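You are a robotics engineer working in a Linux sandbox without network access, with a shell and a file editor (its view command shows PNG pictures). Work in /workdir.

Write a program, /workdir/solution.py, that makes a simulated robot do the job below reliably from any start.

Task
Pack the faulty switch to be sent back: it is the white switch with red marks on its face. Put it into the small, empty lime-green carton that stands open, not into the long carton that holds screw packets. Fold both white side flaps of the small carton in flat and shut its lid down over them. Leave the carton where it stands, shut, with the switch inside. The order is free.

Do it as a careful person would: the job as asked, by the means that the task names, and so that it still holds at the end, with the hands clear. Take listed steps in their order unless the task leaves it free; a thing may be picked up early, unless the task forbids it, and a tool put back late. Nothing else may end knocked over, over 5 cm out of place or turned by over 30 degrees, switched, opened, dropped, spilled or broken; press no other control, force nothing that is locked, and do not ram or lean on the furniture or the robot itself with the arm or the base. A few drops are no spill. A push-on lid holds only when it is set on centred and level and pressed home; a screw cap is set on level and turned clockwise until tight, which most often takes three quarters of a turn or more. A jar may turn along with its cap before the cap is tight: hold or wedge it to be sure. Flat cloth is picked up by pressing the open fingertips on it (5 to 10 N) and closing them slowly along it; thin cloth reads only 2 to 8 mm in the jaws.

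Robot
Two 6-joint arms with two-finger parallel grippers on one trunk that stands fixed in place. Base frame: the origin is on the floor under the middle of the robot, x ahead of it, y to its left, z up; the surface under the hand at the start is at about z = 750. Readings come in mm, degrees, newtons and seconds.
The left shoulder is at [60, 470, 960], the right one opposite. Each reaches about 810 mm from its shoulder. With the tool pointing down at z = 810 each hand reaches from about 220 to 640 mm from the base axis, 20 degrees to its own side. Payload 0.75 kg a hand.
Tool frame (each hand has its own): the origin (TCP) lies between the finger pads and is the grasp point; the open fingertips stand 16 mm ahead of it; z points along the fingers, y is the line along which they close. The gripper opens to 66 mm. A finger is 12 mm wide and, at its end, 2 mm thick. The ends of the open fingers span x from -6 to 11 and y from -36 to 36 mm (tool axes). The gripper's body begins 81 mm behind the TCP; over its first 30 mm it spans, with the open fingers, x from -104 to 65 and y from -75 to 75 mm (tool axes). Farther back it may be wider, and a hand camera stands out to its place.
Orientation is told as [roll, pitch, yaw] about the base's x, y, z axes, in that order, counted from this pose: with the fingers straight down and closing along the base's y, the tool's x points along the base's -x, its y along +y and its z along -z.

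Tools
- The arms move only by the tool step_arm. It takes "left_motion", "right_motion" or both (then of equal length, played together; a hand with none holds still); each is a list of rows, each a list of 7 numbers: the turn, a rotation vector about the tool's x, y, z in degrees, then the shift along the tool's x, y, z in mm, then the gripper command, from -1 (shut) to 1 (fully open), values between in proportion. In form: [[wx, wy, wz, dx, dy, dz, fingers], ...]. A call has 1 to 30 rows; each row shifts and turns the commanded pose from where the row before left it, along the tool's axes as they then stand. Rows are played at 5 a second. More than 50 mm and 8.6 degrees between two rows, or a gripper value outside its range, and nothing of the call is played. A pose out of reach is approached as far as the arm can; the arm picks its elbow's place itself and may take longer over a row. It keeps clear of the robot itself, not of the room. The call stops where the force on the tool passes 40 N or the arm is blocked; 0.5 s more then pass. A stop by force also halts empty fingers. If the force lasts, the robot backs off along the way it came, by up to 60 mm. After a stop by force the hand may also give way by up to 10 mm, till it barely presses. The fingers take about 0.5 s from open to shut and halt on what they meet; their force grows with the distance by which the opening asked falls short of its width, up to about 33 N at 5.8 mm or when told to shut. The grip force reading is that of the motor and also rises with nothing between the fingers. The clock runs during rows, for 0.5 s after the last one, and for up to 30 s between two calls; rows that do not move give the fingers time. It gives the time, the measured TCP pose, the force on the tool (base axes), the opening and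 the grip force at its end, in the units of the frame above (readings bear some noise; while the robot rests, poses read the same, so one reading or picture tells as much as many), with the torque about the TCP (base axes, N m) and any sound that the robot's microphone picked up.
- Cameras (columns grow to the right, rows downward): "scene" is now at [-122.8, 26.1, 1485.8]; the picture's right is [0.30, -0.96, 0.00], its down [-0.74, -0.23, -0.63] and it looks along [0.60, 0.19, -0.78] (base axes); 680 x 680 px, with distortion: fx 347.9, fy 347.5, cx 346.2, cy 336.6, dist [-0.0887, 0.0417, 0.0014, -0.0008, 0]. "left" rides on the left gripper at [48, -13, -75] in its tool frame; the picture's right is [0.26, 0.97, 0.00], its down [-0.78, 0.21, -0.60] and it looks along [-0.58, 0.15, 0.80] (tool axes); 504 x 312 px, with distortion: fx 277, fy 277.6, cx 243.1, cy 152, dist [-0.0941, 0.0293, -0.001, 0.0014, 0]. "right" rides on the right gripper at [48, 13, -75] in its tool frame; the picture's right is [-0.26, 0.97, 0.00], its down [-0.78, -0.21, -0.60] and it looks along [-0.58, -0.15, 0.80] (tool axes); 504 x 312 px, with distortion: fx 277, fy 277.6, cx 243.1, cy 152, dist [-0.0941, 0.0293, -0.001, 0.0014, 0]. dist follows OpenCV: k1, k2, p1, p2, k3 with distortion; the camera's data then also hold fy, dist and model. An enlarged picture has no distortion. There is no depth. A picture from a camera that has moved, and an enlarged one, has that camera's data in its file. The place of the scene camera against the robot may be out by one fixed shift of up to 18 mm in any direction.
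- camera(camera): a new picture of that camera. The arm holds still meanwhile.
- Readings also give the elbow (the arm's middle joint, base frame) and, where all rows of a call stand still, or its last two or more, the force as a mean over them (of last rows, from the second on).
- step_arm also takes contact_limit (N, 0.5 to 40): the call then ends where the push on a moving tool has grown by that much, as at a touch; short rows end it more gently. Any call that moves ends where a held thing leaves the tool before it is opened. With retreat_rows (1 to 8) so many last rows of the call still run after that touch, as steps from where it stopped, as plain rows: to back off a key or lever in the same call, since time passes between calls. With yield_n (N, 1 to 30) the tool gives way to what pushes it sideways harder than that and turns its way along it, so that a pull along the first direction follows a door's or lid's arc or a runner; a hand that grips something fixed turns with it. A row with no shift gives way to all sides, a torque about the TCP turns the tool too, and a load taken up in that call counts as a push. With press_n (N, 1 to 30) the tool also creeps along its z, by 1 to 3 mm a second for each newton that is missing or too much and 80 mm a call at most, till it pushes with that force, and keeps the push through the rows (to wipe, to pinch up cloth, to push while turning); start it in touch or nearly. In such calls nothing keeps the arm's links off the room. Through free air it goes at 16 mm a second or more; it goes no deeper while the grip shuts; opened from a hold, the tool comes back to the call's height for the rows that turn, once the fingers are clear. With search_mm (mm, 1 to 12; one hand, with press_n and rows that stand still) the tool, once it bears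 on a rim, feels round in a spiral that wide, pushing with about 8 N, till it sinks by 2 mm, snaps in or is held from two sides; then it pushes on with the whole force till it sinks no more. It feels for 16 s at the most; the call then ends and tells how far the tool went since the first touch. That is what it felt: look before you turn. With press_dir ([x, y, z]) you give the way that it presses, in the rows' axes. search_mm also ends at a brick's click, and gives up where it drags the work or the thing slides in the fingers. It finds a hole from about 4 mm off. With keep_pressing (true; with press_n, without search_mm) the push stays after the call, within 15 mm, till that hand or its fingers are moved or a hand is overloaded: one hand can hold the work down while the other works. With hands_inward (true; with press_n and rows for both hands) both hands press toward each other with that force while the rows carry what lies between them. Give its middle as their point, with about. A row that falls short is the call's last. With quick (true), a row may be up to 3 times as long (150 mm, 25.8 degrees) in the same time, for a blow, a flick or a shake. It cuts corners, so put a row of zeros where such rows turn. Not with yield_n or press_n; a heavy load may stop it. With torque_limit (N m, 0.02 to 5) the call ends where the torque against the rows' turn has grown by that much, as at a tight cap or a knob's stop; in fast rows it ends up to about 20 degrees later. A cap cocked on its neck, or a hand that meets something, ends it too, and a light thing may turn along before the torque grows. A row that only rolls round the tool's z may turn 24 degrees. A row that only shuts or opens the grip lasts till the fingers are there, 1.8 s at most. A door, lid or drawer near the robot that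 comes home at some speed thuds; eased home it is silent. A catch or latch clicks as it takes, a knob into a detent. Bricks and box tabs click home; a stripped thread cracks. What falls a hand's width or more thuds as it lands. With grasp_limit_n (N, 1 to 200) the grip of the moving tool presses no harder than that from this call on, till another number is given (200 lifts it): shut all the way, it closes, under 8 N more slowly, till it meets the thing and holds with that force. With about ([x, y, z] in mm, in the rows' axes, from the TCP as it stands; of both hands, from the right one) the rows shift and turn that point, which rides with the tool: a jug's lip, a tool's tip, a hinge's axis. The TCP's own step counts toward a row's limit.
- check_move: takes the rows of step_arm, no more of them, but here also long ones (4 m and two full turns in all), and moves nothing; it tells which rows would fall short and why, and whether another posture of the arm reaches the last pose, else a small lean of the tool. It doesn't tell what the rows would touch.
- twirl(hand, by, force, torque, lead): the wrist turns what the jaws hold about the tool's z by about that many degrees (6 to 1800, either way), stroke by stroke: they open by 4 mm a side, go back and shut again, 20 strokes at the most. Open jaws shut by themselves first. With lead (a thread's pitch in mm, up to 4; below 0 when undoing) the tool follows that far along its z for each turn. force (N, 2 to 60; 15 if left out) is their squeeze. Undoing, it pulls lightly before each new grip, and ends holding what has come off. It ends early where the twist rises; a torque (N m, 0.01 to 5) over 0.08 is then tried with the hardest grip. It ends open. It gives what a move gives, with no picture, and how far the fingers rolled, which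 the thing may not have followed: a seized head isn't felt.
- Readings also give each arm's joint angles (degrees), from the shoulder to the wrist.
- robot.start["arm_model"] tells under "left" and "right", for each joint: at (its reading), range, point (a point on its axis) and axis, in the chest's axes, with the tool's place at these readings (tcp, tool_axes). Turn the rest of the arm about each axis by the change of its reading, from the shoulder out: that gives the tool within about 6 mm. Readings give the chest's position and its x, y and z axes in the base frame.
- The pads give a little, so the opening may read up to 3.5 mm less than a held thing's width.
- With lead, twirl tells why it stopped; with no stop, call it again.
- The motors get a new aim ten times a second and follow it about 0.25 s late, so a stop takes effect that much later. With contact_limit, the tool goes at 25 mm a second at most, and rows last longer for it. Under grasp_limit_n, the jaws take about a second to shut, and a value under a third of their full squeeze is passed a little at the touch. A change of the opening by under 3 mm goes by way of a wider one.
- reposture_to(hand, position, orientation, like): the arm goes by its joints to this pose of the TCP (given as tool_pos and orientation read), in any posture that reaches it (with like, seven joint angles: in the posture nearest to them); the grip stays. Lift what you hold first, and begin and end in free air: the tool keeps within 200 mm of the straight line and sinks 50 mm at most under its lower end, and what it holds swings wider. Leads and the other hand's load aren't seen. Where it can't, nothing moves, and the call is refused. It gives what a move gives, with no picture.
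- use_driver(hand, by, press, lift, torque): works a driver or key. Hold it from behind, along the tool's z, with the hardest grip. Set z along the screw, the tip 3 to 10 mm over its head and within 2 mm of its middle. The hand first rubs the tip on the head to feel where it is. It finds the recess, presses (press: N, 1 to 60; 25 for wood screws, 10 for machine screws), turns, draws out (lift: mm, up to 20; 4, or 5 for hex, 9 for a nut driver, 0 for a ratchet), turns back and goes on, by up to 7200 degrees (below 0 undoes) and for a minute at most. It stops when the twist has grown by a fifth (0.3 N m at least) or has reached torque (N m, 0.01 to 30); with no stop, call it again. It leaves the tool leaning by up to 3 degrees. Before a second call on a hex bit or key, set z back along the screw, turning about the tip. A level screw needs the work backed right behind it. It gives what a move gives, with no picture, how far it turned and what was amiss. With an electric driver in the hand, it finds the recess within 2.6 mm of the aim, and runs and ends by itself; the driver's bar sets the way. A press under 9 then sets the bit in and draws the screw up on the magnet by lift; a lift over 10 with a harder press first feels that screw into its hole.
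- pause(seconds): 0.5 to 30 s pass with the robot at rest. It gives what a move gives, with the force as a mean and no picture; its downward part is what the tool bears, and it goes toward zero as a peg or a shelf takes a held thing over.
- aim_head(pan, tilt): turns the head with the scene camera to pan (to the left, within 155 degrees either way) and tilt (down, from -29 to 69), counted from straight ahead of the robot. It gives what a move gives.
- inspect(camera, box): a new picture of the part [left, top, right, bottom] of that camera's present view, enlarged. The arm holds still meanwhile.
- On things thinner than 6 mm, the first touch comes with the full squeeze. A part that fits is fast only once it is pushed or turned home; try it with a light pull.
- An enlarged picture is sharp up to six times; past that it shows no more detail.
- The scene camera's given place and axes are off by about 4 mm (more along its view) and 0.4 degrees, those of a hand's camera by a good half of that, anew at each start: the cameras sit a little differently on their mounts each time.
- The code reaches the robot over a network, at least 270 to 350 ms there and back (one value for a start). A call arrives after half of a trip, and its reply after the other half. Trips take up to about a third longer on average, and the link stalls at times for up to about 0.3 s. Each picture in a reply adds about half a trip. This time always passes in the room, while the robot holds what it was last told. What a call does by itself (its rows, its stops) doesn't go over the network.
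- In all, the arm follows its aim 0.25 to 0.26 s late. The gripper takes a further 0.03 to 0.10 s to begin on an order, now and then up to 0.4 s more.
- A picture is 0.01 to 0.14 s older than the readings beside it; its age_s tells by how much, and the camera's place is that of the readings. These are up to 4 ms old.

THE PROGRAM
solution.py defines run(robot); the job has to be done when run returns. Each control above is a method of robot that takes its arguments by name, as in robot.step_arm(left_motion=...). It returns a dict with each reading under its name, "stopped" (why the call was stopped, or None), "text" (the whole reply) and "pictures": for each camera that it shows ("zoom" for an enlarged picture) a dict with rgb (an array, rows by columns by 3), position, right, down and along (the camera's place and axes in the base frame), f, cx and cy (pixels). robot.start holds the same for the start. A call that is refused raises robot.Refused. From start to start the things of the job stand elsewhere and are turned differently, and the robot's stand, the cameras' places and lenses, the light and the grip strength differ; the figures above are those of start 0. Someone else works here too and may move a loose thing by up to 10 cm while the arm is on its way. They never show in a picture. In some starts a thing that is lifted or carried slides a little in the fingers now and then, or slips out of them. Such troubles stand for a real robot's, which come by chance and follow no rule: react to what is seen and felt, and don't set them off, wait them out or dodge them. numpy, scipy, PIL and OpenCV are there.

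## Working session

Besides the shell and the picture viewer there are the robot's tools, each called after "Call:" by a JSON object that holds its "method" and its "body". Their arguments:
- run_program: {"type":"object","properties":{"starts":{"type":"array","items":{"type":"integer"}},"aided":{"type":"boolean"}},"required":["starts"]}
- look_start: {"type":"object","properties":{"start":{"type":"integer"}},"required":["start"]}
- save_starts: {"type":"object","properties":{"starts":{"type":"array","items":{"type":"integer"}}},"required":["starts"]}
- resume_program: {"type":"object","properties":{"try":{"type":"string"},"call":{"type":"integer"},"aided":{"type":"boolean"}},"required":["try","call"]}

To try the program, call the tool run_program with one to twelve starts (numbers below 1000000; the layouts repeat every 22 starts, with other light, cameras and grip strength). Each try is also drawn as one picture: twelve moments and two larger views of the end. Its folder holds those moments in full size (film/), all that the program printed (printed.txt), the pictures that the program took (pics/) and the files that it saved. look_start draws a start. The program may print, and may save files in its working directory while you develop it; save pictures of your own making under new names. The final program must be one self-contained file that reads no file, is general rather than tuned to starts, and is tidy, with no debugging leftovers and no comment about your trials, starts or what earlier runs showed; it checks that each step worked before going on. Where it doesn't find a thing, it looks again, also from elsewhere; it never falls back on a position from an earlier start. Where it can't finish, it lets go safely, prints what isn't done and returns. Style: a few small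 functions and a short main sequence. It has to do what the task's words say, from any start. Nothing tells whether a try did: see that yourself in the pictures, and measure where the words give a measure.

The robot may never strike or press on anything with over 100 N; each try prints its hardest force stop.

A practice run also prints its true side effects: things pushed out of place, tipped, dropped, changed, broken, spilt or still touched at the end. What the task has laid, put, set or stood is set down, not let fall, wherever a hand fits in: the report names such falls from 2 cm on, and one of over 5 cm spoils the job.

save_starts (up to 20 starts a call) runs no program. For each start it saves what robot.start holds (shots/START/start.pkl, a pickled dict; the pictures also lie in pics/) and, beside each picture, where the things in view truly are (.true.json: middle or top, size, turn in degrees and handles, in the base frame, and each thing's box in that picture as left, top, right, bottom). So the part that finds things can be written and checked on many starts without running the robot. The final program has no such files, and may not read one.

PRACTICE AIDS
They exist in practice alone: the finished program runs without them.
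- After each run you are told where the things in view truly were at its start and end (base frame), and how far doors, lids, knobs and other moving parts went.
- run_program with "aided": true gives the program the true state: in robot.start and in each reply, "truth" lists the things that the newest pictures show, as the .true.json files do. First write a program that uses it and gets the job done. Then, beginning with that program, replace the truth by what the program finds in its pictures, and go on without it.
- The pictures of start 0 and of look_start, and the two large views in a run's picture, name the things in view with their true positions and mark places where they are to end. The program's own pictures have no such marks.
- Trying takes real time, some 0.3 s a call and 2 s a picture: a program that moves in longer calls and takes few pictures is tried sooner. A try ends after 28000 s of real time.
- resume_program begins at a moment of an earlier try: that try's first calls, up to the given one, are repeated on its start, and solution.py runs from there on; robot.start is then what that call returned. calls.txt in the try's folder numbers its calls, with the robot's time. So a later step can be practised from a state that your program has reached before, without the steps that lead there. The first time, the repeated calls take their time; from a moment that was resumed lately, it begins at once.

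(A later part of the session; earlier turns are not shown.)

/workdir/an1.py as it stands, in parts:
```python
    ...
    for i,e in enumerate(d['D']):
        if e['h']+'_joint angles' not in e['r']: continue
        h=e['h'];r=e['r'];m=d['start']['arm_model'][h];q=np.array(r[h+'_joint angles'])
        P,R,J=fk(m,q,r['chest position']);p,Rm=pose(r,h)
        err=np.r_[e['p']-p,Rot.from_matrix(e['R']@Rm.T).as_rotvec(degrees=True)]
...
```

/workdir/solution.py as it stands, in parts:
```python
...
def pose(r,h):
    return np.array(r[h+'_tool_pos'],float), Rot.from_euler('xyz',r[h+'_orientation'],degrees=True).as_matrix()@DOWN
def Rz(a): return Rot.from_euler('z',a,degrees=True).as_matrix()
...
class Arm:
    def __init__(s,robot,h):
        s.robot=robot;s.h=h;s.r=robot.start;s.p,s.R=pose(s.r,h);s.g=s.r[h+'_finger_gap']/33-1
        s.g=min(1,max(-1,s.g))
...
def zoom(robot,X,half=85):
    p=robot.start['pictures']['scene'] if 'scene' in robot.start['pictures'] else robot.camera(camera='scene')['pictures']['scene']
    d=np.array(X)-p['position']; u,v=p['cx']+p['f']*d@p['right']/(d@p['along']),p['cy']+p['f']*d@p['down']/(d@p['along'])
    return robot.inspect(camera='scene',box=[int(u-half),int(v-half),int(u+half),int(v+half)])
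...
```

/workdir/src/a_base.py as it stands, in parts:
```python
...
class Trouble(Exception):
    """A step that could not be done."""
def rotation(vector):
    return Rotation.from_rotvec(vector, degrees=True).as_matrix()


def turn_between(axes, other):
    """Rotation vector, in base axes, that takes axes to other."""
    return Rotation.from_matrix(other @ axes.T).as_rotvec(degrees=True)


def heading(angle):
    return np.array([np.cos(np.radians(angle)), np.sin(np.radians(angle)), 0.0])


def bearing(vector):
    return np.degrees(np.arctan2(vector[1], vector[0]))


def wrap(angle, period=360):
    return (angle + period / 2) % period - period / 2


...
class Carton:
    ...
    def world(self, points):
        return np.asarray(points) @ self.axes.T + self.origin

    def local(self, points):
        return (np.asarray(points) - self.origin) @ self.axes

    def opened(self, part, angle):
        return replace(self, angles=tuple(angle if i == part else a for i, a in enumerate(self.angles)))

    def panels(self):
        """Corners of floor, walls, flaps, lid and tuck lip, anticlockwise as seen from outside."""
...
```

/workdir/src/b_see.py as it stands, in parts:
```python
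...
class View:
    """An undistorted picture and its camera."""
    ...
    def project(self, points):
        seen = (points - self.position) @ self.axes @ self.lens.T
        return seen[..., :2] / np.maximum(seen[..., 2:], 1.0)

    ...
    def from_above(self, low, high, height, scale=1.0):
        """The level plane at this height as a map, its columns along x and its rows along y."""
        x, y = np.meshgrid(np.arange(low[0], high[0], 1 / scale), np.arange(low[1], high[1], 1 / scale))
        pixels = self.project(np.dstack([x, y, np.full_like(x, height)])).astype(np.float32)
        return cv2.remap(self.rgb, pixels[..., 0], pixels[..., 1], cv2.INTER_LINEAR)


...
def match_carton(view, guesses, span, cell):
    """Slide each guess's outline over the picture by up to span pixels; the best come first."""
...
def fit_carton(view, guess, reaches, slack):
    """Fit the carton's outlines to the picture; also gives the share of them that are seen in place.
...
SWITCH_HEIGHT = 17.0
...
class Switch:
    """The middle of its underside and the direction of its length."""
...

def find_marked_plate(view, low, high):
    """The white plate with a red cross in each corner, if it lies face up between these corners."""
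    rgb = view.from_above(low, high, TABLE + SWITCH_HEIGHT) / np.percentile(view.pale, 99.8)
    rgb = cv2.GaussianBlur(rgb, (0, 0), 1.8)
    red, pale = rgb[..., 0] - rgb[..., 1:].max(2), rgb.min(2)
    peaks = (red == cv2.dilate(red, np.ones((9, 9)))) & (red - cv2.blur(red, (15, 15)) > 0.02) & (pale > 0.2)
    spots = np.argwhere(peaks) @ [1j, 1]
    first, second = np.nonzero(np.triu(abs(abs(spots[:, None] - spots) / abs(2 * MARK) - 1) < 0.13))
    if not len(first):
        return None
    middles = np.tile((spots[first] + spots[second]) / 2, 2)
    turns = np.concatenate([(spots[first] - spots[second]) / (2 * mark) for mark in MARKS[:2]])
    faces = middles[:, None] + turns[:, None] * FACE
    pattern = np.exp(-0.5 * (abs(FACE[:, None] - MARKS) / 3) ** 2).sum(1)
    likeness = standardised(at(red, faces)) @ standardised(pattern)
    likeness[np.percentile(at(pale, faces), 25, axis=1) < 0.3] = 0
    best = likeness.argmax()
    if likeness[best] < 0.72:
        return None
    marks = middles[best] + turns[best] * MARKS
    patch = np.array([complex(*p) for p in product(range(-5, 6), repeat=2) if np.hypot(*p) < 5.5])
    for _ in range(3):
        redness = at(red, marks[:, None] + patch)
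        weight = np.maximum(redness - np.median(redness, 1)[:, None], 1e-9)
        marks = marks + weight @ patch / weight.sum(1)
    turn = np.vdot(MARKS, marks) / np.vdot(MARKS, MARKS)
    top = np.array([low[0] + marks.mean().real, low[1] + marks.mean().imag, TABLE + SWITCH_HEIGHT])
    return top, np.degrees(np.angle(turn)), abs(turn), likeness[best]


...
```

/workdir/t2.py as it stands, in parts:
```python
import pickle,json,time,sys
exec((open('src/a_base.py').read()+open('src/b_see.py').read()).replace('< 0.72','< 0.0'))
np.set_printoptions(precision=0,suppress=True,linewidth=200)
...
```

```bash
cd /workdir; python3 - <<'E'
s=open('src/b_see.py').read()
s=s.replace('likeness[best] < 0.72','likeness[best] < 0.78')
s=s.replace('''    return top, np.degrees(np.angle(turn)), abs(turn), likeness[best]
''','''    top = view.position + (top - view.position) / abs(turn) if sized else top
    return Switch(top - SWITCH_HEIGHT * UP, np.degrees(np.angle(turn)))
''').replace('''def find_marked_plate(view, low, high):
    """The white plate with a red cross in each corner, if it lies face up between these corners."""''','''def find_marked_plate(view, low, high, sized=False):
    """The white plate with a red cross in each corner, if it lies face up between these corners.

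    With sized, its height comes from how large it looks instead of from the table's.
    """''')
s+='''class Head:
    """The scene camera; its height error is taken from the carton, which stands on the table."""

    def __init__(self, robot):
        self.robot = robot
        self.error = np.zeros(3)
        robot.aim_head(pan=0, tilt=55)
        self.wide = self.look()

    def corrected(self, picture):
        view = View(picture)
        view.position -= self.error
        return view

    def look(self):
        self.wide = self.corrected(self.robot.camera(camera="scene")["pictures"]["scene"])
        return self.wide

    def zoom(self, point, half):
        size = np.array(self.wide.hidden.shape[::-1])
        middle = np.clip(self.wide.project(point), half, size - half)
        box = [int(v) for v in (*(middle - half), *(middle + half))]
        return self.corrected(self.robot.inspect(camera="scene", box=box)["pictures"]["zoom"])

    def search_carton(self, angles):
        """Look for the carton all over the work area."""
        view = self.look()
        guesses = [Carton(np.array([x, y, TABLE]), rotation(yaw * UP), angles)
                   for x, y, yaw in product((280, 420), range(-420, 421, 120), range(0, 360, 10))]
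        fits = [fit_carton(view, guess, (6, 4, 2), (12, 0.3, 1))
                for guess in match_carton(view, guesses, 36, 3)[:6]]
        return max(fits, key=lambda fit: fit[1])[0]

    def find_carton(self, last=None):
        """The carton and its hinges' angles, from a close look where it was or else from a search."""
        for attempt in range(3):
            first = last is None
            guess = last if attempt == 0 and not first else self.search_carton(Carton.angles if first else last.angles)
            view = self.zoom(guess.origin + 80 * UP, 90)
            carton, share = fit_carton(view, guess, (14, 9, 5, 3), (15 if first else 1, 0.3, 5))
            note("scene", carton, share)
            if share > 0.6:
                error = (carton.origin[2] - TABLE) * UP
                self.error += error * first
                return Carton(carton.origin - error, rotation(bearing(carton.axes[:, 0]) * UP), carton.angles)
        raise Trouble("the small carton was not found")

    def find_switch(self, near):
        """Go over the work area in enlarged pictures, beginning near this point."""
        for y in sorted(range(-450, 451, 300), key=lambda y: abs(y - near[1])):
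            view = self.zoom(np.array([370, y, TABLE]), 100)
            switch = find_marked_plate(view, (WORK_X[0], y - 200), (WORK_X[1], y + 200))
            if switch:
                return switch
        return None


'''
open('src/b_see.py','w').write(s)
E
cat > src/c_arm.py <<'E'
# ---------------------------------------------------------------- moving

DOWN = np.diag([-1.0, 1.0, -1.0])
TIP_AHEAD_OF_TCP, TIP_AHEAD_OF_WRIST = 16.0, 216.0
FULL_OPENING = 66.0
WRIST_REACH = 592.0
SAFE_Z = TABLE + 220
JOINT_LAG = np.array([[-0.3, 0.2], [-1.8, 0.7], [0, 0], [-0.8, 0.4], [-0.2, 0.2], [-0.2, 0.3], [-0.3, 0.3]])


def hand_axes(pose):
    return rotation([pose[4], -pose[3], 0]) @ rotation(pose[5] * UP) @ DOWN


def moved(pose, shift):
    return pose + np.r_[shift, 0, 0, 0]


def drawn_back(pose, rise):
    """The pose after backing off along the fingers until their tips are that much higher."""
    fingers = hand_axes(pose)[:, 2]
    return moved(pose, fingers * rise / fingers[2])


class Arm:
    """One arm, commanded in the frame of the pictures and with its joints' friction made up for."""

    def __init__(self, robot, side):
        self.robot, self.side = robot, side
        self.model = robot.start["arm_model"][side]
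        self.chest = np.array(robot.start["chest position"])
        self.shoulder = self.chest + self.model["point"][1]
        self.reading = robot.start
        self.order = self.read()
        self.opening = self.gap
        self.lag = JOINT_LAG.copy()
        self.shift, self.twist = np.zeros(3), np.eye(3)

    @property
    def gap(self):
        return self.reading[self.side + "_finger_gap"]

    def azimuth(self, point):
        return bearing(point[:3] - self.shoulder)

    def distance(self, point):
        return np.linalg.norm((point[:3] - self.shoulder)[:2])

    def read(self):
        """TCP and tool axes as the motors tell them."""
        turn = Rotation.from_euler("xyz", self.reading[self.side + "_orientation"], degrees=True)
        return np.array(self.reading[self.side + "_tool_pos"], float), turn.as_matrix() @ DOWN

    def twist_at(self, point):
        swing = rotation(self.azimuth(point) * UP)
        return swing @ self.twist @ swing.T

    def as_read(self, pose):
        """What the motors tell when the hand truly has this pose."""
        axes = self.twist_at(pose).T @ hand_axes(pose)
        return pose[:3] - self.shift - TIP_AHEAD_OF_TCP * axes[:, 2], axes

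    def pose(self):
        tcp, axes = self.read()
        tip = tcp + TIP_AHEAD_OF_TCP * axes[:, 2] + self.shift
        axes = self.twist_at(tip) @ axes
        lean = np.degrees(np.arccos(min(-axes[2, 2], 1))) * heading(bearing(axes[:, 2]))
        yaw = bearing(-rotation([-lean[1], lean[0], 0]) @ axes[:, 0])
        return np.r_[tip, lean[:2], self.yaw_near(tip, yaw)]

    def yaw_near(self, point, yaw):
        return self.azimuth(point) + wrap(yaw - self.azimuth(point))

    def reaches(self, pose):
        tcp, axes = self.as_read(pose)
        wrist = tcp - (TIP_AHEAD_OF_WRIST - TIP_AHEAD_OF_TCP) * axes[:, 2]
        return 190 < np.linalg.norm(wrist - self.shoulder) < WRIST_REACH

    def stretched(self, pose):
        """The pose with as much more outward lean as the arm needs to get there."""
        outward = np.r_[0, 0, 0, heading(self.azimuth(pose))[:2], 0]
        return next((pose + lean * outward for lean in range(60) if self.reaches(pose + lean * outward)), pose)

    def jacobian(self, joints):
        """Shift and turn of the tool for a degree of each joint."""
        turn, origin, lines = np.eye(3), self.chest, []
        for axis, point, change in zip(self.model["axis"], self.model["point"], joints - self.model["at"]):
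            lines.append((turn @ axis, turn @ point + origin))
            turn = turn @ rotation(np.multiply(axis, change))
            origin = lines[-1][1] - turn @ point
        tcp = turn @ self.model["tcp"] + origin
        return np.array([np.r_[np.radians(np.cross(axis, tcp - point)), axis] for axis, point in lines]).T

    def joint_change(self, joints, start, end):
        return np.linalg.pinv(self.jacobian(joints)) @ np.r_[end[0] - start[0], turn_between(start[1], end[1])]

    def play(self, poses, touching=False):
        """One call through these poses, each joint led by what it lags in the way that it goes."""
        joints, last = np.array(self.reading[self.side + "_joint angles"]), self.read()
        lead, rows = self.joint_change(joints, last, self.order), []
        for pose in poses:
            aim = self.as_read(pose)
            change = np.clip(self.joint_change(joints, last, aim), -15, 15)
            joints, last = joints + change, aim
            lead = np.clip(lead + 6 * change, *self.lag.T)
            extra = self.jacobian(joints) @ lead
            rows += self.rows_to(aim[0] + extra[:3], rotation(extra[3:]) @ aim[1])
        for first in range(0, len(rows), 30):
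            self.reading = self.robot.step_arm(**{self.side + "_motion": rows[first:first + 30]})
            note("play", self, poses[-1])
            if self.reading["stopped"]:
                self.order = self.read()
                raise Trouble(f"the {self.side} arm was stopped: {self.reading['stopped']}")
        if not touching:
            joints = np.array(self.reading[self.side + "_joint angles"])
            behind = self.joint_change(joints, self.read(), self.order)
            self.lag += 0.6 * (self.lag == lead[:, None]) * (behind - lead)[:, None]
            self.lag = np.clip(self.lag, JOINT_LAG - 1, JOINT_LAG + 1)
            self.lag.sort(1)

    def rows_to(self, tcp, axes):
        start, facing = self.order
        turn = facing.T @ turn_between(facing, axes)
        count = int(max(np.linalg.norm(tcp - start) / 48, np.linalg.norm(turn) / 8.4)) + 1
        self.order = tcp, axes
        fingers = np.clip(2 * self.opening / FULL_OPENING - 1, -1, 1)
        return [np.r_[turn / count, (facing @ rotation(turn * i / count)).T @ (tcp - start) / count, fingers].tolist()
                for i in range(count)]

    def miss(self, pose):
        return np.linalg.norm(self.pose()[:3] - pose[:3])

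    def move(self, *waypoints, step=30.0, rows=24, within=None, touching=False):
        """Go through the waypoints, a call every so many rows, and settle within that many mm."""
        path = [self.pose()]
        for pose in waypoints:
            change = pose - path[-1]
            count = int(max(np.linalg.norm(change[:3]) / step, np.linalg.norm(change[3:]) / 7)) + 1
            path += list(np.linspace(path[-1], pose, count + 1)[1:])
        path = [self.stretched(pose) for pose in path[1:]]
        for first in range(0, len(path), rows):
            part = path[first:first + rows]
            self.play(part, touching)
            if self.miss(part[-1]) > (40 if touching else 20):
                raise Trouble(f"the {self.side} arm was held back")
        for _ in range(3):
            if within and self.miss(path[-1]) > within:
                self.play([path[-1]] * 2)

    def rise(self):
        """Back off along the fingers to a height from which the hand clears everything."""
        pose = self.pose()
        if pose[2] < SAFE_Z - 20:
            self.move(drawn_back(pose, SAFE_Z - pose[2]), step=20)

    def travel(self, pose, within=None):
        """Go to a pose over everything, coming down along the fingers."""
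        self.rise()
        self.move(drawn_back(pose, max(SAFE_Z - pose[2], 0)), pose, within=within)

    def park(self):
        self.travel(np.r_[self.shoulder[:2] + [290, 0], SAFE_Z + 90, 0, 0, 0])

    def grip(self, opening):
        self.opening = opening
        self.reading = self.robot.step_arm(**{self.side + "_motion": self.rows_to(*self.order) * 4})
        note("grip", self, None)

    def look(self):
        """The hand camera's view, with what the fingers cover marked as hidden."""
        view = View(self.robot.camera(camera=self.side)["pictures"][self.side])
        pose = self.pose()
        twist = self.twist_at(pose)
        view.position = pose[:3] + twist @ (view.position + self.shift - pose[:3])
        view.axes = twist @ view.axes
        outline = [(x, self.gap / 2 + y, z) for xs, ys, z in (((-5, 11), (-2, 4), 2), ((-29, 29), (0, 28), -62))
                   for x, y in product(xs, ys)]
        for side in (-1, 1):
            pixels = view.project(pose[:3] + np.multiply(outline, [1, side, 1]) @ hand_axes(pose).T)
            cv2.fillConvexPoly(view.hidden, cv2.convexHull(pixels.astype(np.int32)), 1)
        return view

    def sight(self, carton):
        """Learn from the hand camera's view of the carton how far off the motors' readings are."""
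        self.opening = FULL_OPENING
        for back, height, aside in ((150, 260, 0), (190, 300, 12), (190, 300, -12)):
            azimuth = self.azimuth(carton.origin)
            out = np.clip(self.distance(carton.origin) - back, 200, 510) * heading(azimuth + aside)
            tip = np.r_[self.shoulder[:2] + out[:2], TABLE + height]
            self.travel(np.r_[tip, 0, 0, bearing(carton.origin - tip)])
            view = self.look()
            guesses = [replace(carton, axes=rotation(yaw * UP) @ carton.axes) for yaw in range(-12, 13, 4)]
            fits = [fit_carton(view, guess, (14, 9, 5, 3), (15, 3, 0.5))
                    for guess in match_carton(view, guesses, 60, 4)[:3]]
            seen, share = max(fits, key=lambda fit: fit[1])
            tip = self.pose()[:3]
            shift = self.shift + carton.world(seen.local(tip)) - tip
            note("sight", view, seen, share, shift, turn_between(seen.axes, carton.axes))
            if share > 0.6 and np.linalg.norm(shift) < 45:
                swing = rotation(self.azimuth(tip) * UP)
                self.shift, self.twist = shift, swing.T @ carton.axes @ seen.axes.T @ swing @ self.twist
                return True
        return False


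E
cat > src/d_plan.py <<'E'
# ---------------------------------------------------------------- choosing poses

GRASP_OPENING, RELEASE_OPENING = 52.0, 40.0
GRASP_HEIGHT = 5.0


def hand_boxes(opening):
    """Lower and upper corners of boxes round the hand and a held switch, in tool axes from the tips."""
    half = opening / 2
    boxes = np.array([(-30, 30, 14, -13, 5), (-11, 11, half + 11, -26, 0), (-20, 17, half + 19, -46, -26),
                      (-28, 28, half + 27, -91, -46), (-25, 25, 76, -116, -91), (20, 66, 26, -111, -86),
                      (-113, -20, 24, -156, -114), (-37, 37, 33, -245, -114)])
    return boxes[:, [0, 2, 3]] * [1, -1, 1], boxes[:, [1, 2, 4]]


def clearance(arm, pose, opening, surface):
    """How near the hand comes to the carton's surface on its way down to this pose."""
    low, high = hand_boxes(opening)
    nearest = np.inf
    for rise in (0, 25, 50, 80, 110, 140, 170):
        above = arm.stretched(drawn_back(pose, rise))
        points = ((surface - above[:3]) @ hand_axes(above))[:, None]
        nearest = min(nearest, np.linalg.norm(points - np.clip(points, low, high), axis=2).min())
    return nearest


def best_pose(arm, options, opening, carton):
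    """Of these (cost, pose) options the cheapest in reach, with a price on coming near the carton."""
    surface, best = carton.surface(), (np.inf, None)
    for cost, pose in sorted(options, key=lambda option: option[0]):
        if cost >= best[0]:
            break
        if abs(pose[5] - arm.azimuth(pose)) < 155 and arm.reaches(pose):
            room = clearance(arm, pose, opening, surface)
            total = cost + 2 * max(0, 26 - room)
            if room > 8 and total < best[0]:
                best = (total, pose)
    return best


def holding_pose(arm, foot, yaw, along, across):
    """The hand on a switch that stands there, leaning so much along and across its length."""
    lean = along * heading(yaw) + across * heading(yaw + 90)
    pose = np.r_[foot + (SWITCH_HEIGHT - 3) * UP, lean[:2], arm.yaw_near(foot, yaw)]
    return drawn_back(pose, GRASP_HEIGHT + 3 - SWITCH_HEIGHT)


def lean_in_hand(pose):
    return pose[3:5] @ heading(pose[5])[:2], pose[3:5] @ heading(pose[5] + 90)[:2]


def plan_grasp(arm, switch, carton):
    options = []
    for flip, along, across in product((0, 180), range(-35, 36, 5), range(-12, 13, 4)):
        pose = holding_pose(arm, switch.foot, switch.yaw + flip, along, across)
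        options.append((0.6 * abs(along) + 1.5 * abs(across) + 0.04 * abs(pose[5] - arm.azimuth(pose)), pose))
    return best_pose(arm, options, GRASP_OPENING, carton)


def plan_set_down(arm, grasp, spots, carton):
    """A pose that stands the held switch nearly level on one of these (cost, place) spots."""
    along, across = lean_in_hand(grasp)
    options = []
    for (cost, foot), roll, pitch, cant in product(spots, range(-140, 141, 20), range(-20, 21, 5), (-6, 0, 6)):
        foot = foot + (0.4 * abs(pitch) + 0.2 * abs(cant)) * UP
        pose = holding_pose(arm, foot, arm.azimuth(foot) + roll, along + pitch, across + cant)
        options.append((cost + abs(pitch) + abs(cant) + 0.04 * abs(roll), pose))
    return best_pose(arm, options, RELEASE_OPENING, carton)


def spots_in(carton):
    return [(0.05 * abs(x), carton.world([x, y, 2])) for x, y in product(range(-50, 51, 25), (-20, 0, 15))]


def spots_between(arms, view, carton):
    """Bare places on the table that both arms reach, for passing the switch across."""
    spots, surface = [], carton.surface()
    for x, y in product(range(310, 451, 20), range(-160, 161, 20)):
        foot = np.array([x, y, TABLE])
        patch = view.from_above(foot - 50, foot + 50, TABLE, 0.25).reshape(-1, 3)
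        far = max(arm.distance(foot) for arm in arms)
        room = np.linalg.norm((surface - foot)[:, :2], axis=1).min()
        if far < 650 and room > 70 and np.ptp(patch, axis=0).max() < 60:
            spots.append((0.3 * max(0, far - 560) + 0.3 * max(0, 130 - room), foot))
    return sorted(spots, key=lambda spot: spot[0])[:8]


def choose_carrier(arms, switch, carton):
    """The arm that best takes the switch all the way into the carton, or else just picks it up."""
    def cost(arm):
        picking, grasp = plan_grasp(arm, switch, carton)
        if grasp is None:
            return np.inf
        placing = plan_set_down(arm, grasp, spots_in(carton), carton)[0]
        note("carrier", arm.side, picking, placing)
        return picking + min(placing, 200)

    costs = [cost(arm) for arm in arms]
    if min(costs) == np.inf:
        raise Trouble("neither hand can get at the switch")
    return arms[int(np.argmin(costs))]


def fold_path(arm, carton, part):
    """Poses of the shut fingers that sweep a panel from open to flat.

    While the panel leans out, the fingers' flank lifts its edge, sliding up it so that friction
    helps and the light carton stays put; past upright their tips push its face round.
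    """
    hinge = HINGES[part]
    outward = carton.axes @ hinge.side
    middle = np.array([0, 0 if part == LID else 5, 0])
    start = max(carton.angles[part], 100)
    edge = hinge.point(start, hinge.length)
    yaw = arm.yaw_near(carton.world(edge), bearing(outward))
    flat_side_leads = abs(yaw - arm.azimuth(carton.world(edge))) < 125
    yaw = yaw if flat_side_leads else arm.yaw_near(carton.world(edge), yaw + 180)
    lean = -outward[:2] * (8 if flat_side_leads else 20)

    def flank_at(point, depth):
        pose = arm.stretched(np.r_[carton.world(middle + point - depth * UP), lean, yaw])
        return drawn_back(moved(pose, depth * UP), -depth)

    path = [flank_at(edge + 32 * hinge.side, 38)]
    for angle in np.linspace(start, 90, 6):
        depth = np.interp(angle, (90, start), (20, 32))
        path.append(flank_at(hinge.point(angle, hinge.length) + 9 * hinge.side, depth))
    for angle in range(80, 0, -10):
        tip = hinge.point(angle, hinge.length - 20, 8 * angle / 90)
        path.append(np.r_[carton.world(middle + tip), lean * angle / 90, yaw])
    return path + [np.r_[carton.world(middle + hinge.point(0, hinge.length - 20)), 0, 0, yaw]]


E
cat > src/e_job.py <<'E'
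# ---------------------------------------------------------------- the job

def spot_switch(arm, near, radius, sized=False):
    switch = find_marked_plate(arm.look(), near - radius, near + radius, sized)
    note("spot", switch)
    return switch


def survey(arm, point, roll=0):
    """Look down at a point of the table from high up with the hand camera."""
    arm.opening = FULL_OPENING
    yaw = arm.azimuth(point) + roll
    tip = np.r_[point[:2], SAFE_Z] - 70 * heading(yaw)
    tip -= max(arm.distance(tip) - 560, 0) * heading(arm.azimuth(tip))
    arm.travel(np.r_[tip, 0, 0, yaw])
    return spot_switch(arm, point, 220)


def find_switch(head, arms, carton, near):
    """Look with the scene camera, then with the hand cameras where the carton hides the table."""
    switch = head.find_switch(near)
    hidden = [carton.origin + 190 * heading(angle) for angle in (-45, 0, -90, 45, 90)]
    for point in hidden + [carton.origin]:
        if switch:
            return switch
        arm = min(arms, key=lambda arm: arm.distance(point))
        for other in arms:
            if other is not arm:
                other.park()
        switch = survey(arm, point)
    if not switch:
        raise Trouble("the switch with the red marks was not found")
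    return switch


def pick_up(arm, switch, carton):
    """Come down on the switch under the hand camera's guidance; gives the grasp if it holds."""
    switch = survey(arm, switch.foot)
    arm.opening, grasp = GRASP_OPENING, None
    for height in (75, 40, 40, 40, 40):
        previous = grasp
        grasp = plan_grasp(arm, switch, carton)[1] if switch else None
        if grasp is None:
            return None
        change = np.inf if previous is None else np.linalg.norm(grasp - previous)
        if change < 4 and arm.pose()[2] < grasp[2] + 50:
            break
        if change < 25:
            arm.move(drawn_back(grasp, height), step=15, within=2)
        else:
            arm.travel(drawn_back(grasp, 75), within=3)
        switch = spot_switch(arm, switch.foot, 130, sized=True)
    else:
        return None
    arm.move(drawn_back(grasp, 12), step=10, within=2)
    arm.move(grasp, step=6, touching=True)
    arm.grip(0)
    if not 18 < arm.gap < 32:
        arm.grip(GRASP_OPENING)
        return None
    return grasp


def set_down(arm, pose):
    """Lower the held switch until it stands, let go and see where it is."""
    arm.travel(drawn_back(pose, 90), within=3)
    arm.move(drawn_back(pose, 15), step=12, within=2)
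    arm.move(moved(pose, -3 * UP), step=6, touching=True)
    arm.grip(RELEASE_OPENING)
    arm.move(drawn_back(pose, 90), step=12)
    arm.grip(FULL_OPENING)
    return spot_switch(arm, pose[:3], 110)


def lies_in(carton, switch):
    x, y, _ = carton.local(switch.foot)
    return abs(x) < 95 and abs(y) < 58


def pack_switch(head, arms, carton):
    switch = None
    for _ in range(6):
        switch = switch or find_switch(head, arms, carton, carton.origin - [0, 250, 0])
        if lies_in(carton, switch):
            return
        arm = choose_carrier(arms, switch, carton)
        for other in arms:
            if other is not arm:
                other.park()
        grasp = pick_up(arm, switch, carton)
        switch = None
        if grasp is not None:
            arm.rise()
            pose = plan_set_down(arm, grasp, spots_in(carton), carton)[1]
            if pose is None:
                pose = plan_set_down(arm, grasp, spots_between(arms, head.wide, carton), carton)[1]
            switch = set_down(arm, pose)
        arm.park()
    raise Trouble("the switch is not in the carton")


def fold(head, arms, carton, part):
    hinge = HINGES[part]
    arm = min(arms, key=lambda arm: arm.distance(carton.world(hinge.point(130, hinge.length))))
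    if not arm.sight(carton):
        raise Trouble("no sight")
    path = fold_path(arm, carton, part)
    arm.opening = 0
    arm.travel(drawn_back(path[0], 50), within=3)
    arm.move(path[0], step=12)
    arm.move(*path[1:-2], step=8, rows=5)
    arm.move(*path[-2:], step=6, touching=True)
    for depth in (8,) if part != LID else (6, 12, 18):
        arm.move(moved(path[-1], -depth * UP), step=4, touching=True)
    arm.park()
    return head.find_carton(carton.opened(part, 0))


def run(robot):
    arms = [Arm(robot, side) for side in ("right", "left")]
    for arm in arms:
        arm.park()
    head = Head(robot)
    carton = head.find_carton()
    for arm in arms:
        arm.sight(carton)
        arm.park()
    pack_switch(head, arms, carton)
    for part in range(3):
        carton = fold(head, arms, carton, part)
E
cat > src/z_debug.py <<'E'


np.set_printoptions(precision=1, suppress=True, linewidth=250)
_LOG = open("log.txt", "w")
_N = [0]


def _truth(r):
    if "truth" not in r:
        return ""
    g = {x["name"]: x for x in r["truth"]}
    c, s = g.get("small lime carton", {}), g.get("red-crossed returned switch", {})
    return (f'T {c.get("centre")} {c.get("yaw")} {c.get("tilt")} '
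            f'{[g.get("small lime carton " + n, {}).get("now") for n in ("left flap", "right flap", "lid")]}'
            f' sw {s.get("centre")} {s.get("yaw")} {s.get("tilt")}').replace(".0", "").replace(",", "")


def note(kind, *a):
    import inspect
    if kind in ("play", "grip"):
        arm, pose = a
        r = arm.reading
        names = [f.function for f in inspect.stack()[2:7] if f.function not in ("move", "run", "_run", "<module>", "main")]
        out = [arm.side[0], r["time"], "<".join(names[:2]), arm.pose().round().astype(int), "err", (arm.pose() - pose)[:3] if pose is not None else "",
               "Fz", r[arm.side + "_ft_force"][2], "gap", arm.gap, r["stopped"] or "", r.get("heard", ""), _truth(r)]
    elif kind == "scene":
        out = [a[0].origin, round(bearing(a[0].axes[:, 0]), 1), np.array(a[0].angles), round(a[1], 2)]
    elif kind == "sight":
        view, seen, share, shift, turn = a
        im = np.ascontiguousarray(view.rgb.astype(np.uint8))
        im[view.hidden > 0, 2] = 90
        for q in view.project(seen.panels()):
            cv2.polylines(im, [np.round(q).astype(np.int32)], True, (255, 0, 0), 1)
        _N[0] += 1
        cv2.imwrite(f"sight{_N[0]:02d}.png", im[..., ::-1])
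        out = [round(share, 2), "shift", shift, "turn", turn]
    else:
        out = a
    print(kind, *out, file=_LOG, flush=True)
E
cat > build.sh <<'E'
#!/bin/bash
cd /workdir; cat src/[a-e]_*.py src/z_debug.py $@ > solution.py; python3 -m py_compile solution.py
E
chmod +x build.sh; ./build.sh
```

```text
(no output)
```

Call:
{"method": "run_program", "body": {"starts": [7], "aided": true}}

```text
start 7: the program ran to its end; ended at 179 s after 87 calls; force stops 0; side effects: none; picture: runs/008_start7/film.png
truly, at the start (base frame, mm): red-crossed returned switch middle [401.0, -210.0, 758.0], turned -37.0 degrees; small lime carton middle [331.0, -34.0, 782.0], turned 32.0 degrees; small lime carton left flap middle [225.0, -91.0, 838.0], turned to 130.0 degrees (shut 0.0, open 175.0); small lime carton right flap middle [430.0, 35.0, 838.0], turned to 130.0 degrees (shut 0.0, open 175.0); small lime carton lid middle [275.0, 57.0, 870.0], turned to 130.2 degrees (shut 0.0, open 170.0); blue bottle cap middle [345.0, 177.0, 758.0], turned -90.0 degrees; piano switch rocker middle [401.0, -210.0, 769.0], turned to 0.0 degrees (shut 0.0, open 10.0)
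truly, at the end (base frame, mm): red-crossed returned switch middle [330.0, -43.0, 760.0], turned -61.0 degrees; small lime carton middle [334.0, -41.0, 782.0], turned 32.0 degrees; small lime carton left flap middle [274.0, -71.0, 813.0], turned to 0.0 degrees (shut 0.0, open 175.0); small lime carton right flap middle [386.0, 0.0, 813.0], turned to 0.0 degrees (shut 0.0, open 175.0); small lime carton lid middle [338.0, -47.0, 815.0], turned to -0.0 degrees (shut 0.0, open 170.0); blanking plate middle [454.0, -476.0, 768.0], turned 180.0 degrees; spare phone middle [314.0, -518.0, 755.0], turned -82.0 degrees; earbud case lid middle [399.0, -618.0, 774.0], turned to -0.0 degrees (shut 0.0, open 100.0); blanking plate middle [518.0, -465.0, 782.0], turned -97.0 degrees; green bottle cap middle [491.0, -538.0, 762.0], turned -90.0 degrees; blanking plate middle [503.0, -473.0, 766.0], turned 37.0 degrees; earbud case middle [399.0, -617.0, 760.0], turned -42.0 degrees; blanking plate middle [505.0, -500.0, 765.0], turned -180.0 degrees; fennel sachet middle [505.0, -539.0, 754.0], its own corners [[464.0, -504.0, 754.0], [464.0, -574.0, 754.0], [545.0, -574.0, 754.0], [545.0, -504.0, 754.0]], 100% lying open; blanking plate middle [542.0, -461.0, 764.0], turned -97.0 degrees; blanking plate middle [576.0, -489.0, 774.0], turned 152.0 degrees
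truly, parts that move: small lime carton left flap turns from 0 (shut) to 175 (open) degrees: 130 at the start, -0 to 130 on the way, 0 at the end; small lime carton right flap turns from 0 (shut) to 175 (open) degrees: 130 at the start, -0 to 130.1 on the way, 0 at the end; small lime carton lid turns from 0 (shut) to 170 (open) degrees: 130.2 at the start, -0 to 130.8 on the way, -0 at the end; piano switch rocker turns from 0 (shut) to 10 (open) degrees: 0 at the start, 0 to 0 on the way, 0 at the end; earbud case lid turns from 0 (shut) to 100 (open) degrees: -0 at the start, -0 to -0 on the way, -0 at the end; piano switch rocker turns from 0 (shut) to 10 (open) degrees: 0 at the start, 0 to 0 on the way, 0 at the end; piano switch rocker turns from 0 (shut) to 10 (open) degrees: 0 at the start, 0 to 0 on the way, 0 at the end; piano switch rocker turns from 0 (shut) to 10 (open) degrees: -0 at the start, -0 to -0 on the way, -0 at the end
```

```bash
cd /workdir; d=$(ls -d runs/* | tail -1); cut -c1-210 $d/log.txt | sed 's/^play //'
```

```text
r 2.9 travel<park [ 349 -471 1060    0    1    0] err [-1.3 -1.2 -0.3] Fz 6.9 gap 66.0   T [331 -34 782] 32 0 [130 130 130.2] sw [401 -210 758] -37 0
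l 6.7 travel<park [ 348  471 1054    0   -1    0] err [-1.6  0.8 -6.1] Fz 0.5 gap 66.0   T [331 -34 782] 32 0 [130 130 130.2] sw [401 -210 758] -37 0
scene [331.5 -27.3 768.2] 31.1 [131.  132.7 131. ] 0.94
r 14.6 travel<sight [ 253 -155 1010    1    0   58] err [0.  0.5 0.4] Fz -6.6 gap 66.0   T [331 -34 782] 32 0 [130 130 130.2] sw [401 -210 758] -37 0
sight 0.95 shift [ 1.5 19.5 -0.6] turn [ 2.3 -1.7  1.1]
r 18.8 travel<park [ 352 -470 1058    0    1    0] err [ 1.4 -0.3 -2.1] Fz -8.5 gap 66.0   T [331 -34 782] 32 0 [130 130 130.2] sw [401 -210 758] -37 0
l 22.4 travel<sight [ 258  104 1012    1    0  -61] err [-1.4  0.2  1.6] Fz -6.7 gap 66.0   T [331 -34 782] 32 0 [130 130 130.2] sw [401 -210 758] -37 0
sight 0.95 shift [-2.6  9.4  1. ] turn [-1.1  0.1  1.8]
l 26.9 travel<park [ 350  469 1058    0   -1    0] err [ 0.  -0.6 -2.2] Fz -9.5 gap 66.0   T [331 -34 782] 32 0 [130 130 130.2] sw [401 -210 758] -37 0
carrier right 3.0220972926700496 11.07803619817454
l 31.9 travel<park [ 349  470 1063    1   -1    0] err [-0.7  0.3  2.9] Fz -3.0 gap 66.0   T [331 -34 782] 32 0 [130 130 130.2] sw [401 -210 758] -37 0
r 34.6 travel<survey [ 347 -247  972    0    0   38] err [1.  1.1 1.8] Fz -2.9 gap 66.0   T [331 -34 782] 32 0 [130 130 130.2] sw [401 -210 758] -37 0
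spot Switch(foot=array([ 398.9, -197.3,  750. ]), yaw=np.float64(-37.45370254655225))
r 39.4 travel<pick_up [ 398 -196  828    0    0  -38] err [-1.3  0.8 -2.2] Fz 5.4 gap 52.1   T [331 -34 782] 32 0 [130 130 130.2] sw [401 -210 758] -37 0
spot Switch(foot=array([ 400.8, -197.3,  752.8]), yaw=np.float64(-37.28067531069707))
r 41.4 pick_up<pack_switch [ 398 -195  798    0    0  -37] err [-2.9  2.3 -0.3] Fz 6.0 gap 52.1   T [331 -34 782] 32 0 [130 130 130.2] sw [401 -210 758] -37 0
r 42.6 pick_up<pack_switch [ 400 -197  796    0    0  -37] err [-1.2  0.1 -1.6] Fz 1.8 gap 52.1   T [331 -34 782] 32 0 [130 130 130.2] sw [401 -210 758] -37 0
spot Switch(foot=array([ 400.7, -197.4,  753.2]), yaw=np.float64(-37.25254632354928))
r 44.7 pick_up<pack_switch [ 400 -198  770    0    0  -37] err [-0.9 -0.4 -0. ] Fz 6.2 gap 52.1   T [331 -34 782] 32 0 [130 130 130.2] sw [401 -210 758] -37 0
r 46.2 pick_up<pack_switch [ 404 -196  760    0    0  -37] err [3.6 1.6 2.2] Fz 4.2 gap 52.1   T [331 -34 782] 32 0 [130 130 130.2] sw [401 -210 758] -37 0
grip r 48.3 pick_up<pack_switch [ 406 -196  760    0    0  -37] err  Fz 4.9 gap 25.9   T [331 -34 782] 32 0 [130 130 130.2] sw [403 -208 759] -37 1
r 51.4 rise<pack_switch [ 404 -196  972    1    0  -37] err [0.7 1.  2.5] Fz -8.9 gap 25.9   T [331 -34 782] 32 0 [130 130 130.2] sw [403 -208 971] -38 1
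r 57.1 travel<set_down [336 -32 848  -2   4 -61] err [ 0.7  1.6 -0.7] Fz 5.0 gap 25.9   T [331 -34 782] 32 0 [130 130 130.2] sw [331 -41 847] -62 5
r 59.4 set_down<pack_switch [333 -28 773  -2   4 -62] err [ 1.2 -0.4 -0.8] Fz 4.7 gap 25.9   T [331 -34 782] 32 0 [130 130 130.2] sw [329 -37 772] -62 5
r 60.8 set_down<pack_switch [331 -26 761  -2   5 -62] err [0.3 0.7 5. ] Fz 12.9 gap 25.9   T [331 -34 782] 32 0 [130 130 130.2] sw [327 -36 760] -62 0
grip r 62.7 set_down<pack_switch [330 -28 757  -2   5 -62] err  Fz 5.0 gap 39.8   T [331 -34 782] 32 0 [130 130 130.2] sw [327 -36 760] -62 0
r 65.2 set_down<pack_switch [336 -34 849  -2   4 -62] err [ 1.5 -0.7  0.1] Fz -9.0 gap 39.8   T [331 -34 782] 32 0 [130 130 130.2] sw [327 -36 760] -62 0
grip r 67.5 set_down<pack_switch [337 -35 850  -2   4 -62] err  Fz -2.2 gap 65.8   T [331 -34 782] 32 0 [130 130 130.2] sw [327 -36 760] -62 0
spot None
r 70.3 rise<travel [342 -41 969  -2   4 -62] err [ 1.1  1.9 -0.8] Fz -7.6 gap 65.8   T [331 -34 782] 32 0 [130 130 130.2] sw [327 -36 760] -62 0
r 74.4 travel<park [ 347 -469 1064    1    1    0] err [-3.1  1.3  4.5] Fz -9.1 gap 65.8   T [331 -34 782] 32 0 [130 130 130.2] sw [327 -36 760] -62 0
r 78.5 travel<sight [ 252 -155 1010    0    1   58] err [-1.1 -0.2  0.3] Fz -4.3 gap 65.8   T [331 -34 782] 32 0 [130 130 130.2] sw [327 -36 760] -62 0
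sight 0.94 shift [-7.7 22.2 -8.8] turn [ 0.2 -2.1 -1.4]
r 82.0 travel<fold [ 172 -122  876   18   10   32] err [-1.8 -4.9 -1.4] Fz 6.3 gap 0.0   T [331 -34 782] 32 0 [130 130 130.2] sw [327 -36 760] -62 0
r 83.2 travel<fold [ 175 -118  878   17   10   31] err [ 1.7 -0.7  0.2] Fz 0.1 gap 0.0   T [331 -34 782] 32 0 [130 130 130.2] sw [327 -36 760] -62 0
r 85.1 fold<_run_code [ 189 -110  826   17   10   31] err [ 0.4 -2.4 -2.2] Fz 6.5 gap 0.0   T [331 -34 782] 32 0 [130 130 130.2] sw [327 -36 760] -62 0
r 87.0 fold<_run_code [213 -93 841  17  10  31] err [ 0.3 -0.5 -1.1] Fz -10.0 gap 0.0   T [331 -34 782] 32 0 [120 130 130.2] sw [327 -36 760] -62 0
r 88.8 fold<_run_code [233 -81 858  17  11  31] err [1.3 0.9 0.5] Fz 0.9 gap 0.0   T [331 -34 782] 32 0 [100.1 130.1 130.2] sw [327 -36 760] -62 0
r 90.7 fold<_run_code [250 -69 864  14   9  31] err [0.2 1.2 0.6] Fz -1.1 gap 0.0   T [331 -34 782] 32 0 [79.7 130.1 130.3] sw [327 -36 760] -62 0
r 92.6 fold<_run_code [270 -58 854   9   6  31] err [ 0.7  1.1 -0.6] Fz -1.7 gap 0.0   T [331 -34 782] 32 0 [55.3 130.1 130.3] sw [327 -36 760] -62 0
r 94.5 fold<_run_code [282 -51 836   5   3  31] err [-1.1 -0.2  0.5] Fz 0.5 gap 0.0   T [331 -34 782] 32 0 [32.9 130.1 130.3] sw [327 -36 760] -62 0
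r 95.7 fold<_run_code [285 -50 831   4   2  31] err [ 0.2 -0.5 -0.3] Fz 0.6 gap 0.0   T [331 -34 782] 32 0 [26.9 130.1 130.4] sw [327 -36 760] -62 0
r 97.3 fold<_run_code [289 -46 811   0   0  31] err [ 0.4  1.2 -1.2] Fz 0.8 gap 0.0   T [331 -34 782] 32 0 [5.3 130.1 130.4] sw [327 -36 760] -62 0
r 98.6 fold<_run_code [289 -46 805   0   0  31] err [0.9 1.9 1.1] Fz 14.6 gap 0.0  thud T [331 -34 782] 32 0 [-0 130.1 130.4] sw [327 -36 760] -62 0
r 101.3 rise<travel [290 -44 966   0   0  31] err [ 0.5  2.  -3.8] Fz -8.0 gap 0.0   T [331 -35 782] 32 0 [-0 130.1 130.6] sw [327 -36 760] -62 0
r 105.3 travel<park [ 350 -468 1059    0    1    0] err [-0.5  2.  -1.3] Fz -9.8 gap 0.0   T [331 -35 782] 32 0 [-0 130.1 130.6] sw [327 -36 760] -62 0
scene [331.8 -27.5 749.1] 31.0 [  0.  131.6 131.1] 0.88
l 109.6 travel<sight [ 257  103 1013    1    0  -61] err [-2.8 -1.   2.5] Fz -7.7 gap 66.0   T [331 -35 782] 32 0 [-0 130.1 130.6] sw [327 -36 760] -62 0
sight 0.94 shift [-1.3  9.   1.4] turn [ 0.3  0.1 -0.3]
l 114.8 travel<fold [483  73 876  -2  -8  31] err [-0.   3.4 -1.7] Fz 4.9 gap 0.0   T [331 -35 782] 32 0 [-0 130.1 130.6] sw [327 -36 760] -62 0
l 116.1 travel<fold [481  69 874  -2  -9  31] err [-1.3 -0.8 -3.1] Fz -5.7 gap 0.0   T [331 -35 782] 32 0 [-0 130.1 130.6] sw [327 -36 760] -62 0
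l 117.3 travel<fold [482  68 877  -2  -9  31] err [-0.3 -1.8 -0.4] Fz 0.3 gap 0.0   T [331 -35 782] 32 0 [-0 130.1 130.6] sw [327 -36 760] -62 0
l 119.2 fold<_run_code [481  63 828  -3  -8  31] err [ 2.1 -1.1  0.9] Fz 2.1 gap 0.0   T [331 -35 782] 32 0 [-0 130.1 130.6] sw [327 -36 760] -62 0
l 121.1 fold<_run_code [453  52 842  -5  -6  31] err [-2.6  1.3  4.1] Fz -4.7 gap 0.0   T [331 -35 782] 32 0 [-0 119.6 130.6] sw [327 -36 760] -62 0
l 123.0 fold<_run_code [436  42 853  -6  -5  31] err [-0.5  1.4 -2.6] Fz -1.6 gap 0.0   T [331 -35 782] 32 0 [-0 101.7 130.6] sw [327 -36 760] -62 0
l 124.8 fold<_run_code [421  25 866  -5  -5  31] err [ 4.9 -3.3  2.9] Fz -0.5 gap 0.0   T [331 -35 782] 32 0 [-0 82.4 130.7] sw [327 -36 760] -62 0
l 126.7 fold<_run_code [399  17 861  -4  -3  31] err [2.6 0.3 2. ] Fz 0.7 gap 0.0   T [331 -35 782] 32 0 [-0 57 130.7] sw [327 -36 760] -62 0
l 128.5 fold<_run_code [381   7 845  -2  -2  31] err [1.5 0.2 1.3] Fz -0.9 gap 0.0   T [331 -35 782] 32 0 [-0 30.9 130.7] sw [327 -36 760] -62 0
l 130.0 fold<_run_code [373   3 832  -1  -1  31] err [-0.5 -0.1  1. ] Fz 5.9 gap 0.0   T [331 -35 782] 32 0 [-0 15.7 130.7] sw [327 -36 760] -62 0
l 131.7 fold<_run_code [371   1 816   0   0  31] err [ 0.5 -0.2  3.6] Fz 10.1 gap 0.0  thud T [331 -35 782] 32 0 [-0 -0 130.8] sw [327 -36 760] -62 0
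l 133.1 fold<_run_code [372  -1 816   0  -1  31] err [ 1.6 -2.5 11.3] Fz 17.1 gap 0.0   T [332 -37 782] 32 0 [-0 -0 130.8] sw [328 -38 760] -62 0
l 135.8 rise<travel [370   0 974   5  -6  31] err [-1.  -0.2  4.2] Fz 7.8 gap 0.0   T [332 -37 782] 32 0 [-0 -0 130.8] sw [328 -39 760] -62 0
l 140.1 travel<park [ 351  468 1062    1   -1    0] err [ 1.2 -1.5  2.3] Fz -9.8 gap 0.0   T [332 -37 782] 32 0 [-0 -0 130.8] sw [328 -39 760] -62 0
scene [333.1 -30.  750.3] 31.0 [  0.    0.  130.9] 0.8
l 144.3 travel<sight [ 263  103 1013    1    0  -61] err [1.5 0.9 2.9] Fz -7.6 gap 66.0   T [332 -37 782] 32 0 [-0 -0 130.8] sw [328 -39 760] -62 0
sight 0.93 shift [0.8 8.5 1.9] turn [-0.   0.6 -0.1]
l 147.3 travel<fold [238 126 925  11 -17 -59] err [-1.4 -0.   1.2] Fz 6.6 gap 0.0   T [332 -37 782] 32 0 [-0 -0 130.8] sw [328 -39 760] -62 0
l 149.2 fold<_run_code [248 112 874  10 -17 -60] err [-0.9  1.6  0.3] Fz 7.5 gap 0.0   T [332 -37 782] 32 0 [-0 -0 130.8] sw [328 -39 760] -62 0
l 151.1 fold<_run_code [264  87 887  10 -17 -59] err [-0.2  2.6 -1.9] Fz -0.7 gap 0.0   T [333 -38 782] 32 0 [-0 -0 123.5] sw [329 -40 760] -62 0
l 152.9 fold<_run_code [276  64 905  10 -17 -59] err [-0.8  0.3 -1.8] Fz -1.9 gap 0.0   T [333 -39 782] 32 0 [-0 -0 110] sw [329 -40 760] -62 0
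l 154.8 fold<_run_code [292  41 919  10 -17 -59] err [ 0.9  1.6 -0.3] Fz -3.0 gap 0.0   T [333 -39 782] 32 0 [-0 -0 97.3] sw [329 -40 760] -62 0
l 156.7 fold<_run_code [306  14 922   9 -15 -59] err [-1.  -0.   0.3] Fz -3.2 gap 0.0   T [333 -39 782] 32 0 [-0 -0 81.6] sw [329 -41 760] -62 0
l 158.6 fold<_run_code [324 -14 912   7 -12 -59] err [ 0.9 -1.1 -1.4] Fz -3.3 gap 0.0   T [333 -39 782] 32 0 [-0 -0 62.9] sw [329 -41 760] -62 0
l 160.4 fold<_run_code [336 -36 896   5  -9 -59] err [-0.3 -0.3 -0.3] Fz -4.7 gap 0.0   T [333 -39 782] 32 0 [-0 -0 46.5] sw [329 -41 760] -62 0
l 162.4 fold<_run_code [347 -55 870   4  -7 -59] err [-0.2 -0.9 -1.4] Fz -3.3 gap 0.0   T [333 -39 782] 32 0 [-0 -0 28.4] sw [329 -41 760] -62 0
l 163.8 fold<_run_code [351 -61 853   4  -8 -59] err [-0.5  0.6 -2. ] Fz 1.6 gap 0.0   T [333 -39 782] 32 0 [-0 -0 18.3] sw [329 -41 760] -62 0
l 166.1 fold<_run_code [356 -70 822   5  -8 -59] err [ 0.6 -2.4  5.2] Fz 3.1 gap 0.0   T [333 -39 782] 32 0 [-0 -0 0.7] sw [329 -41 760] -62 0
l 167.6 fold<_run_code [357 -70 820   5  -9 -59] err [ 1.4 -3.3  9.9] Fz 17.6 gap 0.0   T [333 -40 782] 32 0 [-0 -0 -0] sw [329 -42 760] -62 0
l 169.4 fold<_run_code [357 -72 820   5  -9 -59] err [ 1.9 -4.4 15.7] Fz 18.9 gap 0.0   T [334 -41 782] 32 0 [-0 -0 -0] sw [330 -43 760] -62 0
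l 171.5 fold<_run_code [359 -74 821   5 -10 -59] err [ 3.4 -6.5 21.9] Fz 10.0 gap 0.0   T [335 -43 782] 32 0 [-0 -0 -0] sw [331 -44 760] -62 0
l 174.0 rise<travel [343 -47 969   6 -12 -59] err [-1.5  0.2 -1.1] Fz -7.6 gap 0.0   T [334 -41 782] 32 0 [0 0 -0] sw [330 -43 760] -61 0
l 178.7 travel<park [ 345  470 1064    1   -1    0] err [-4.9 -0.   4.1] Fz -10.3 gap 0.0   T [334 -41 782] 32 0 [0 0 -0] sw [330 -43 760] -61 0
scene [334.3 -33.6 749.8] 30.8 [0.  0.  2.5] 0.86
```

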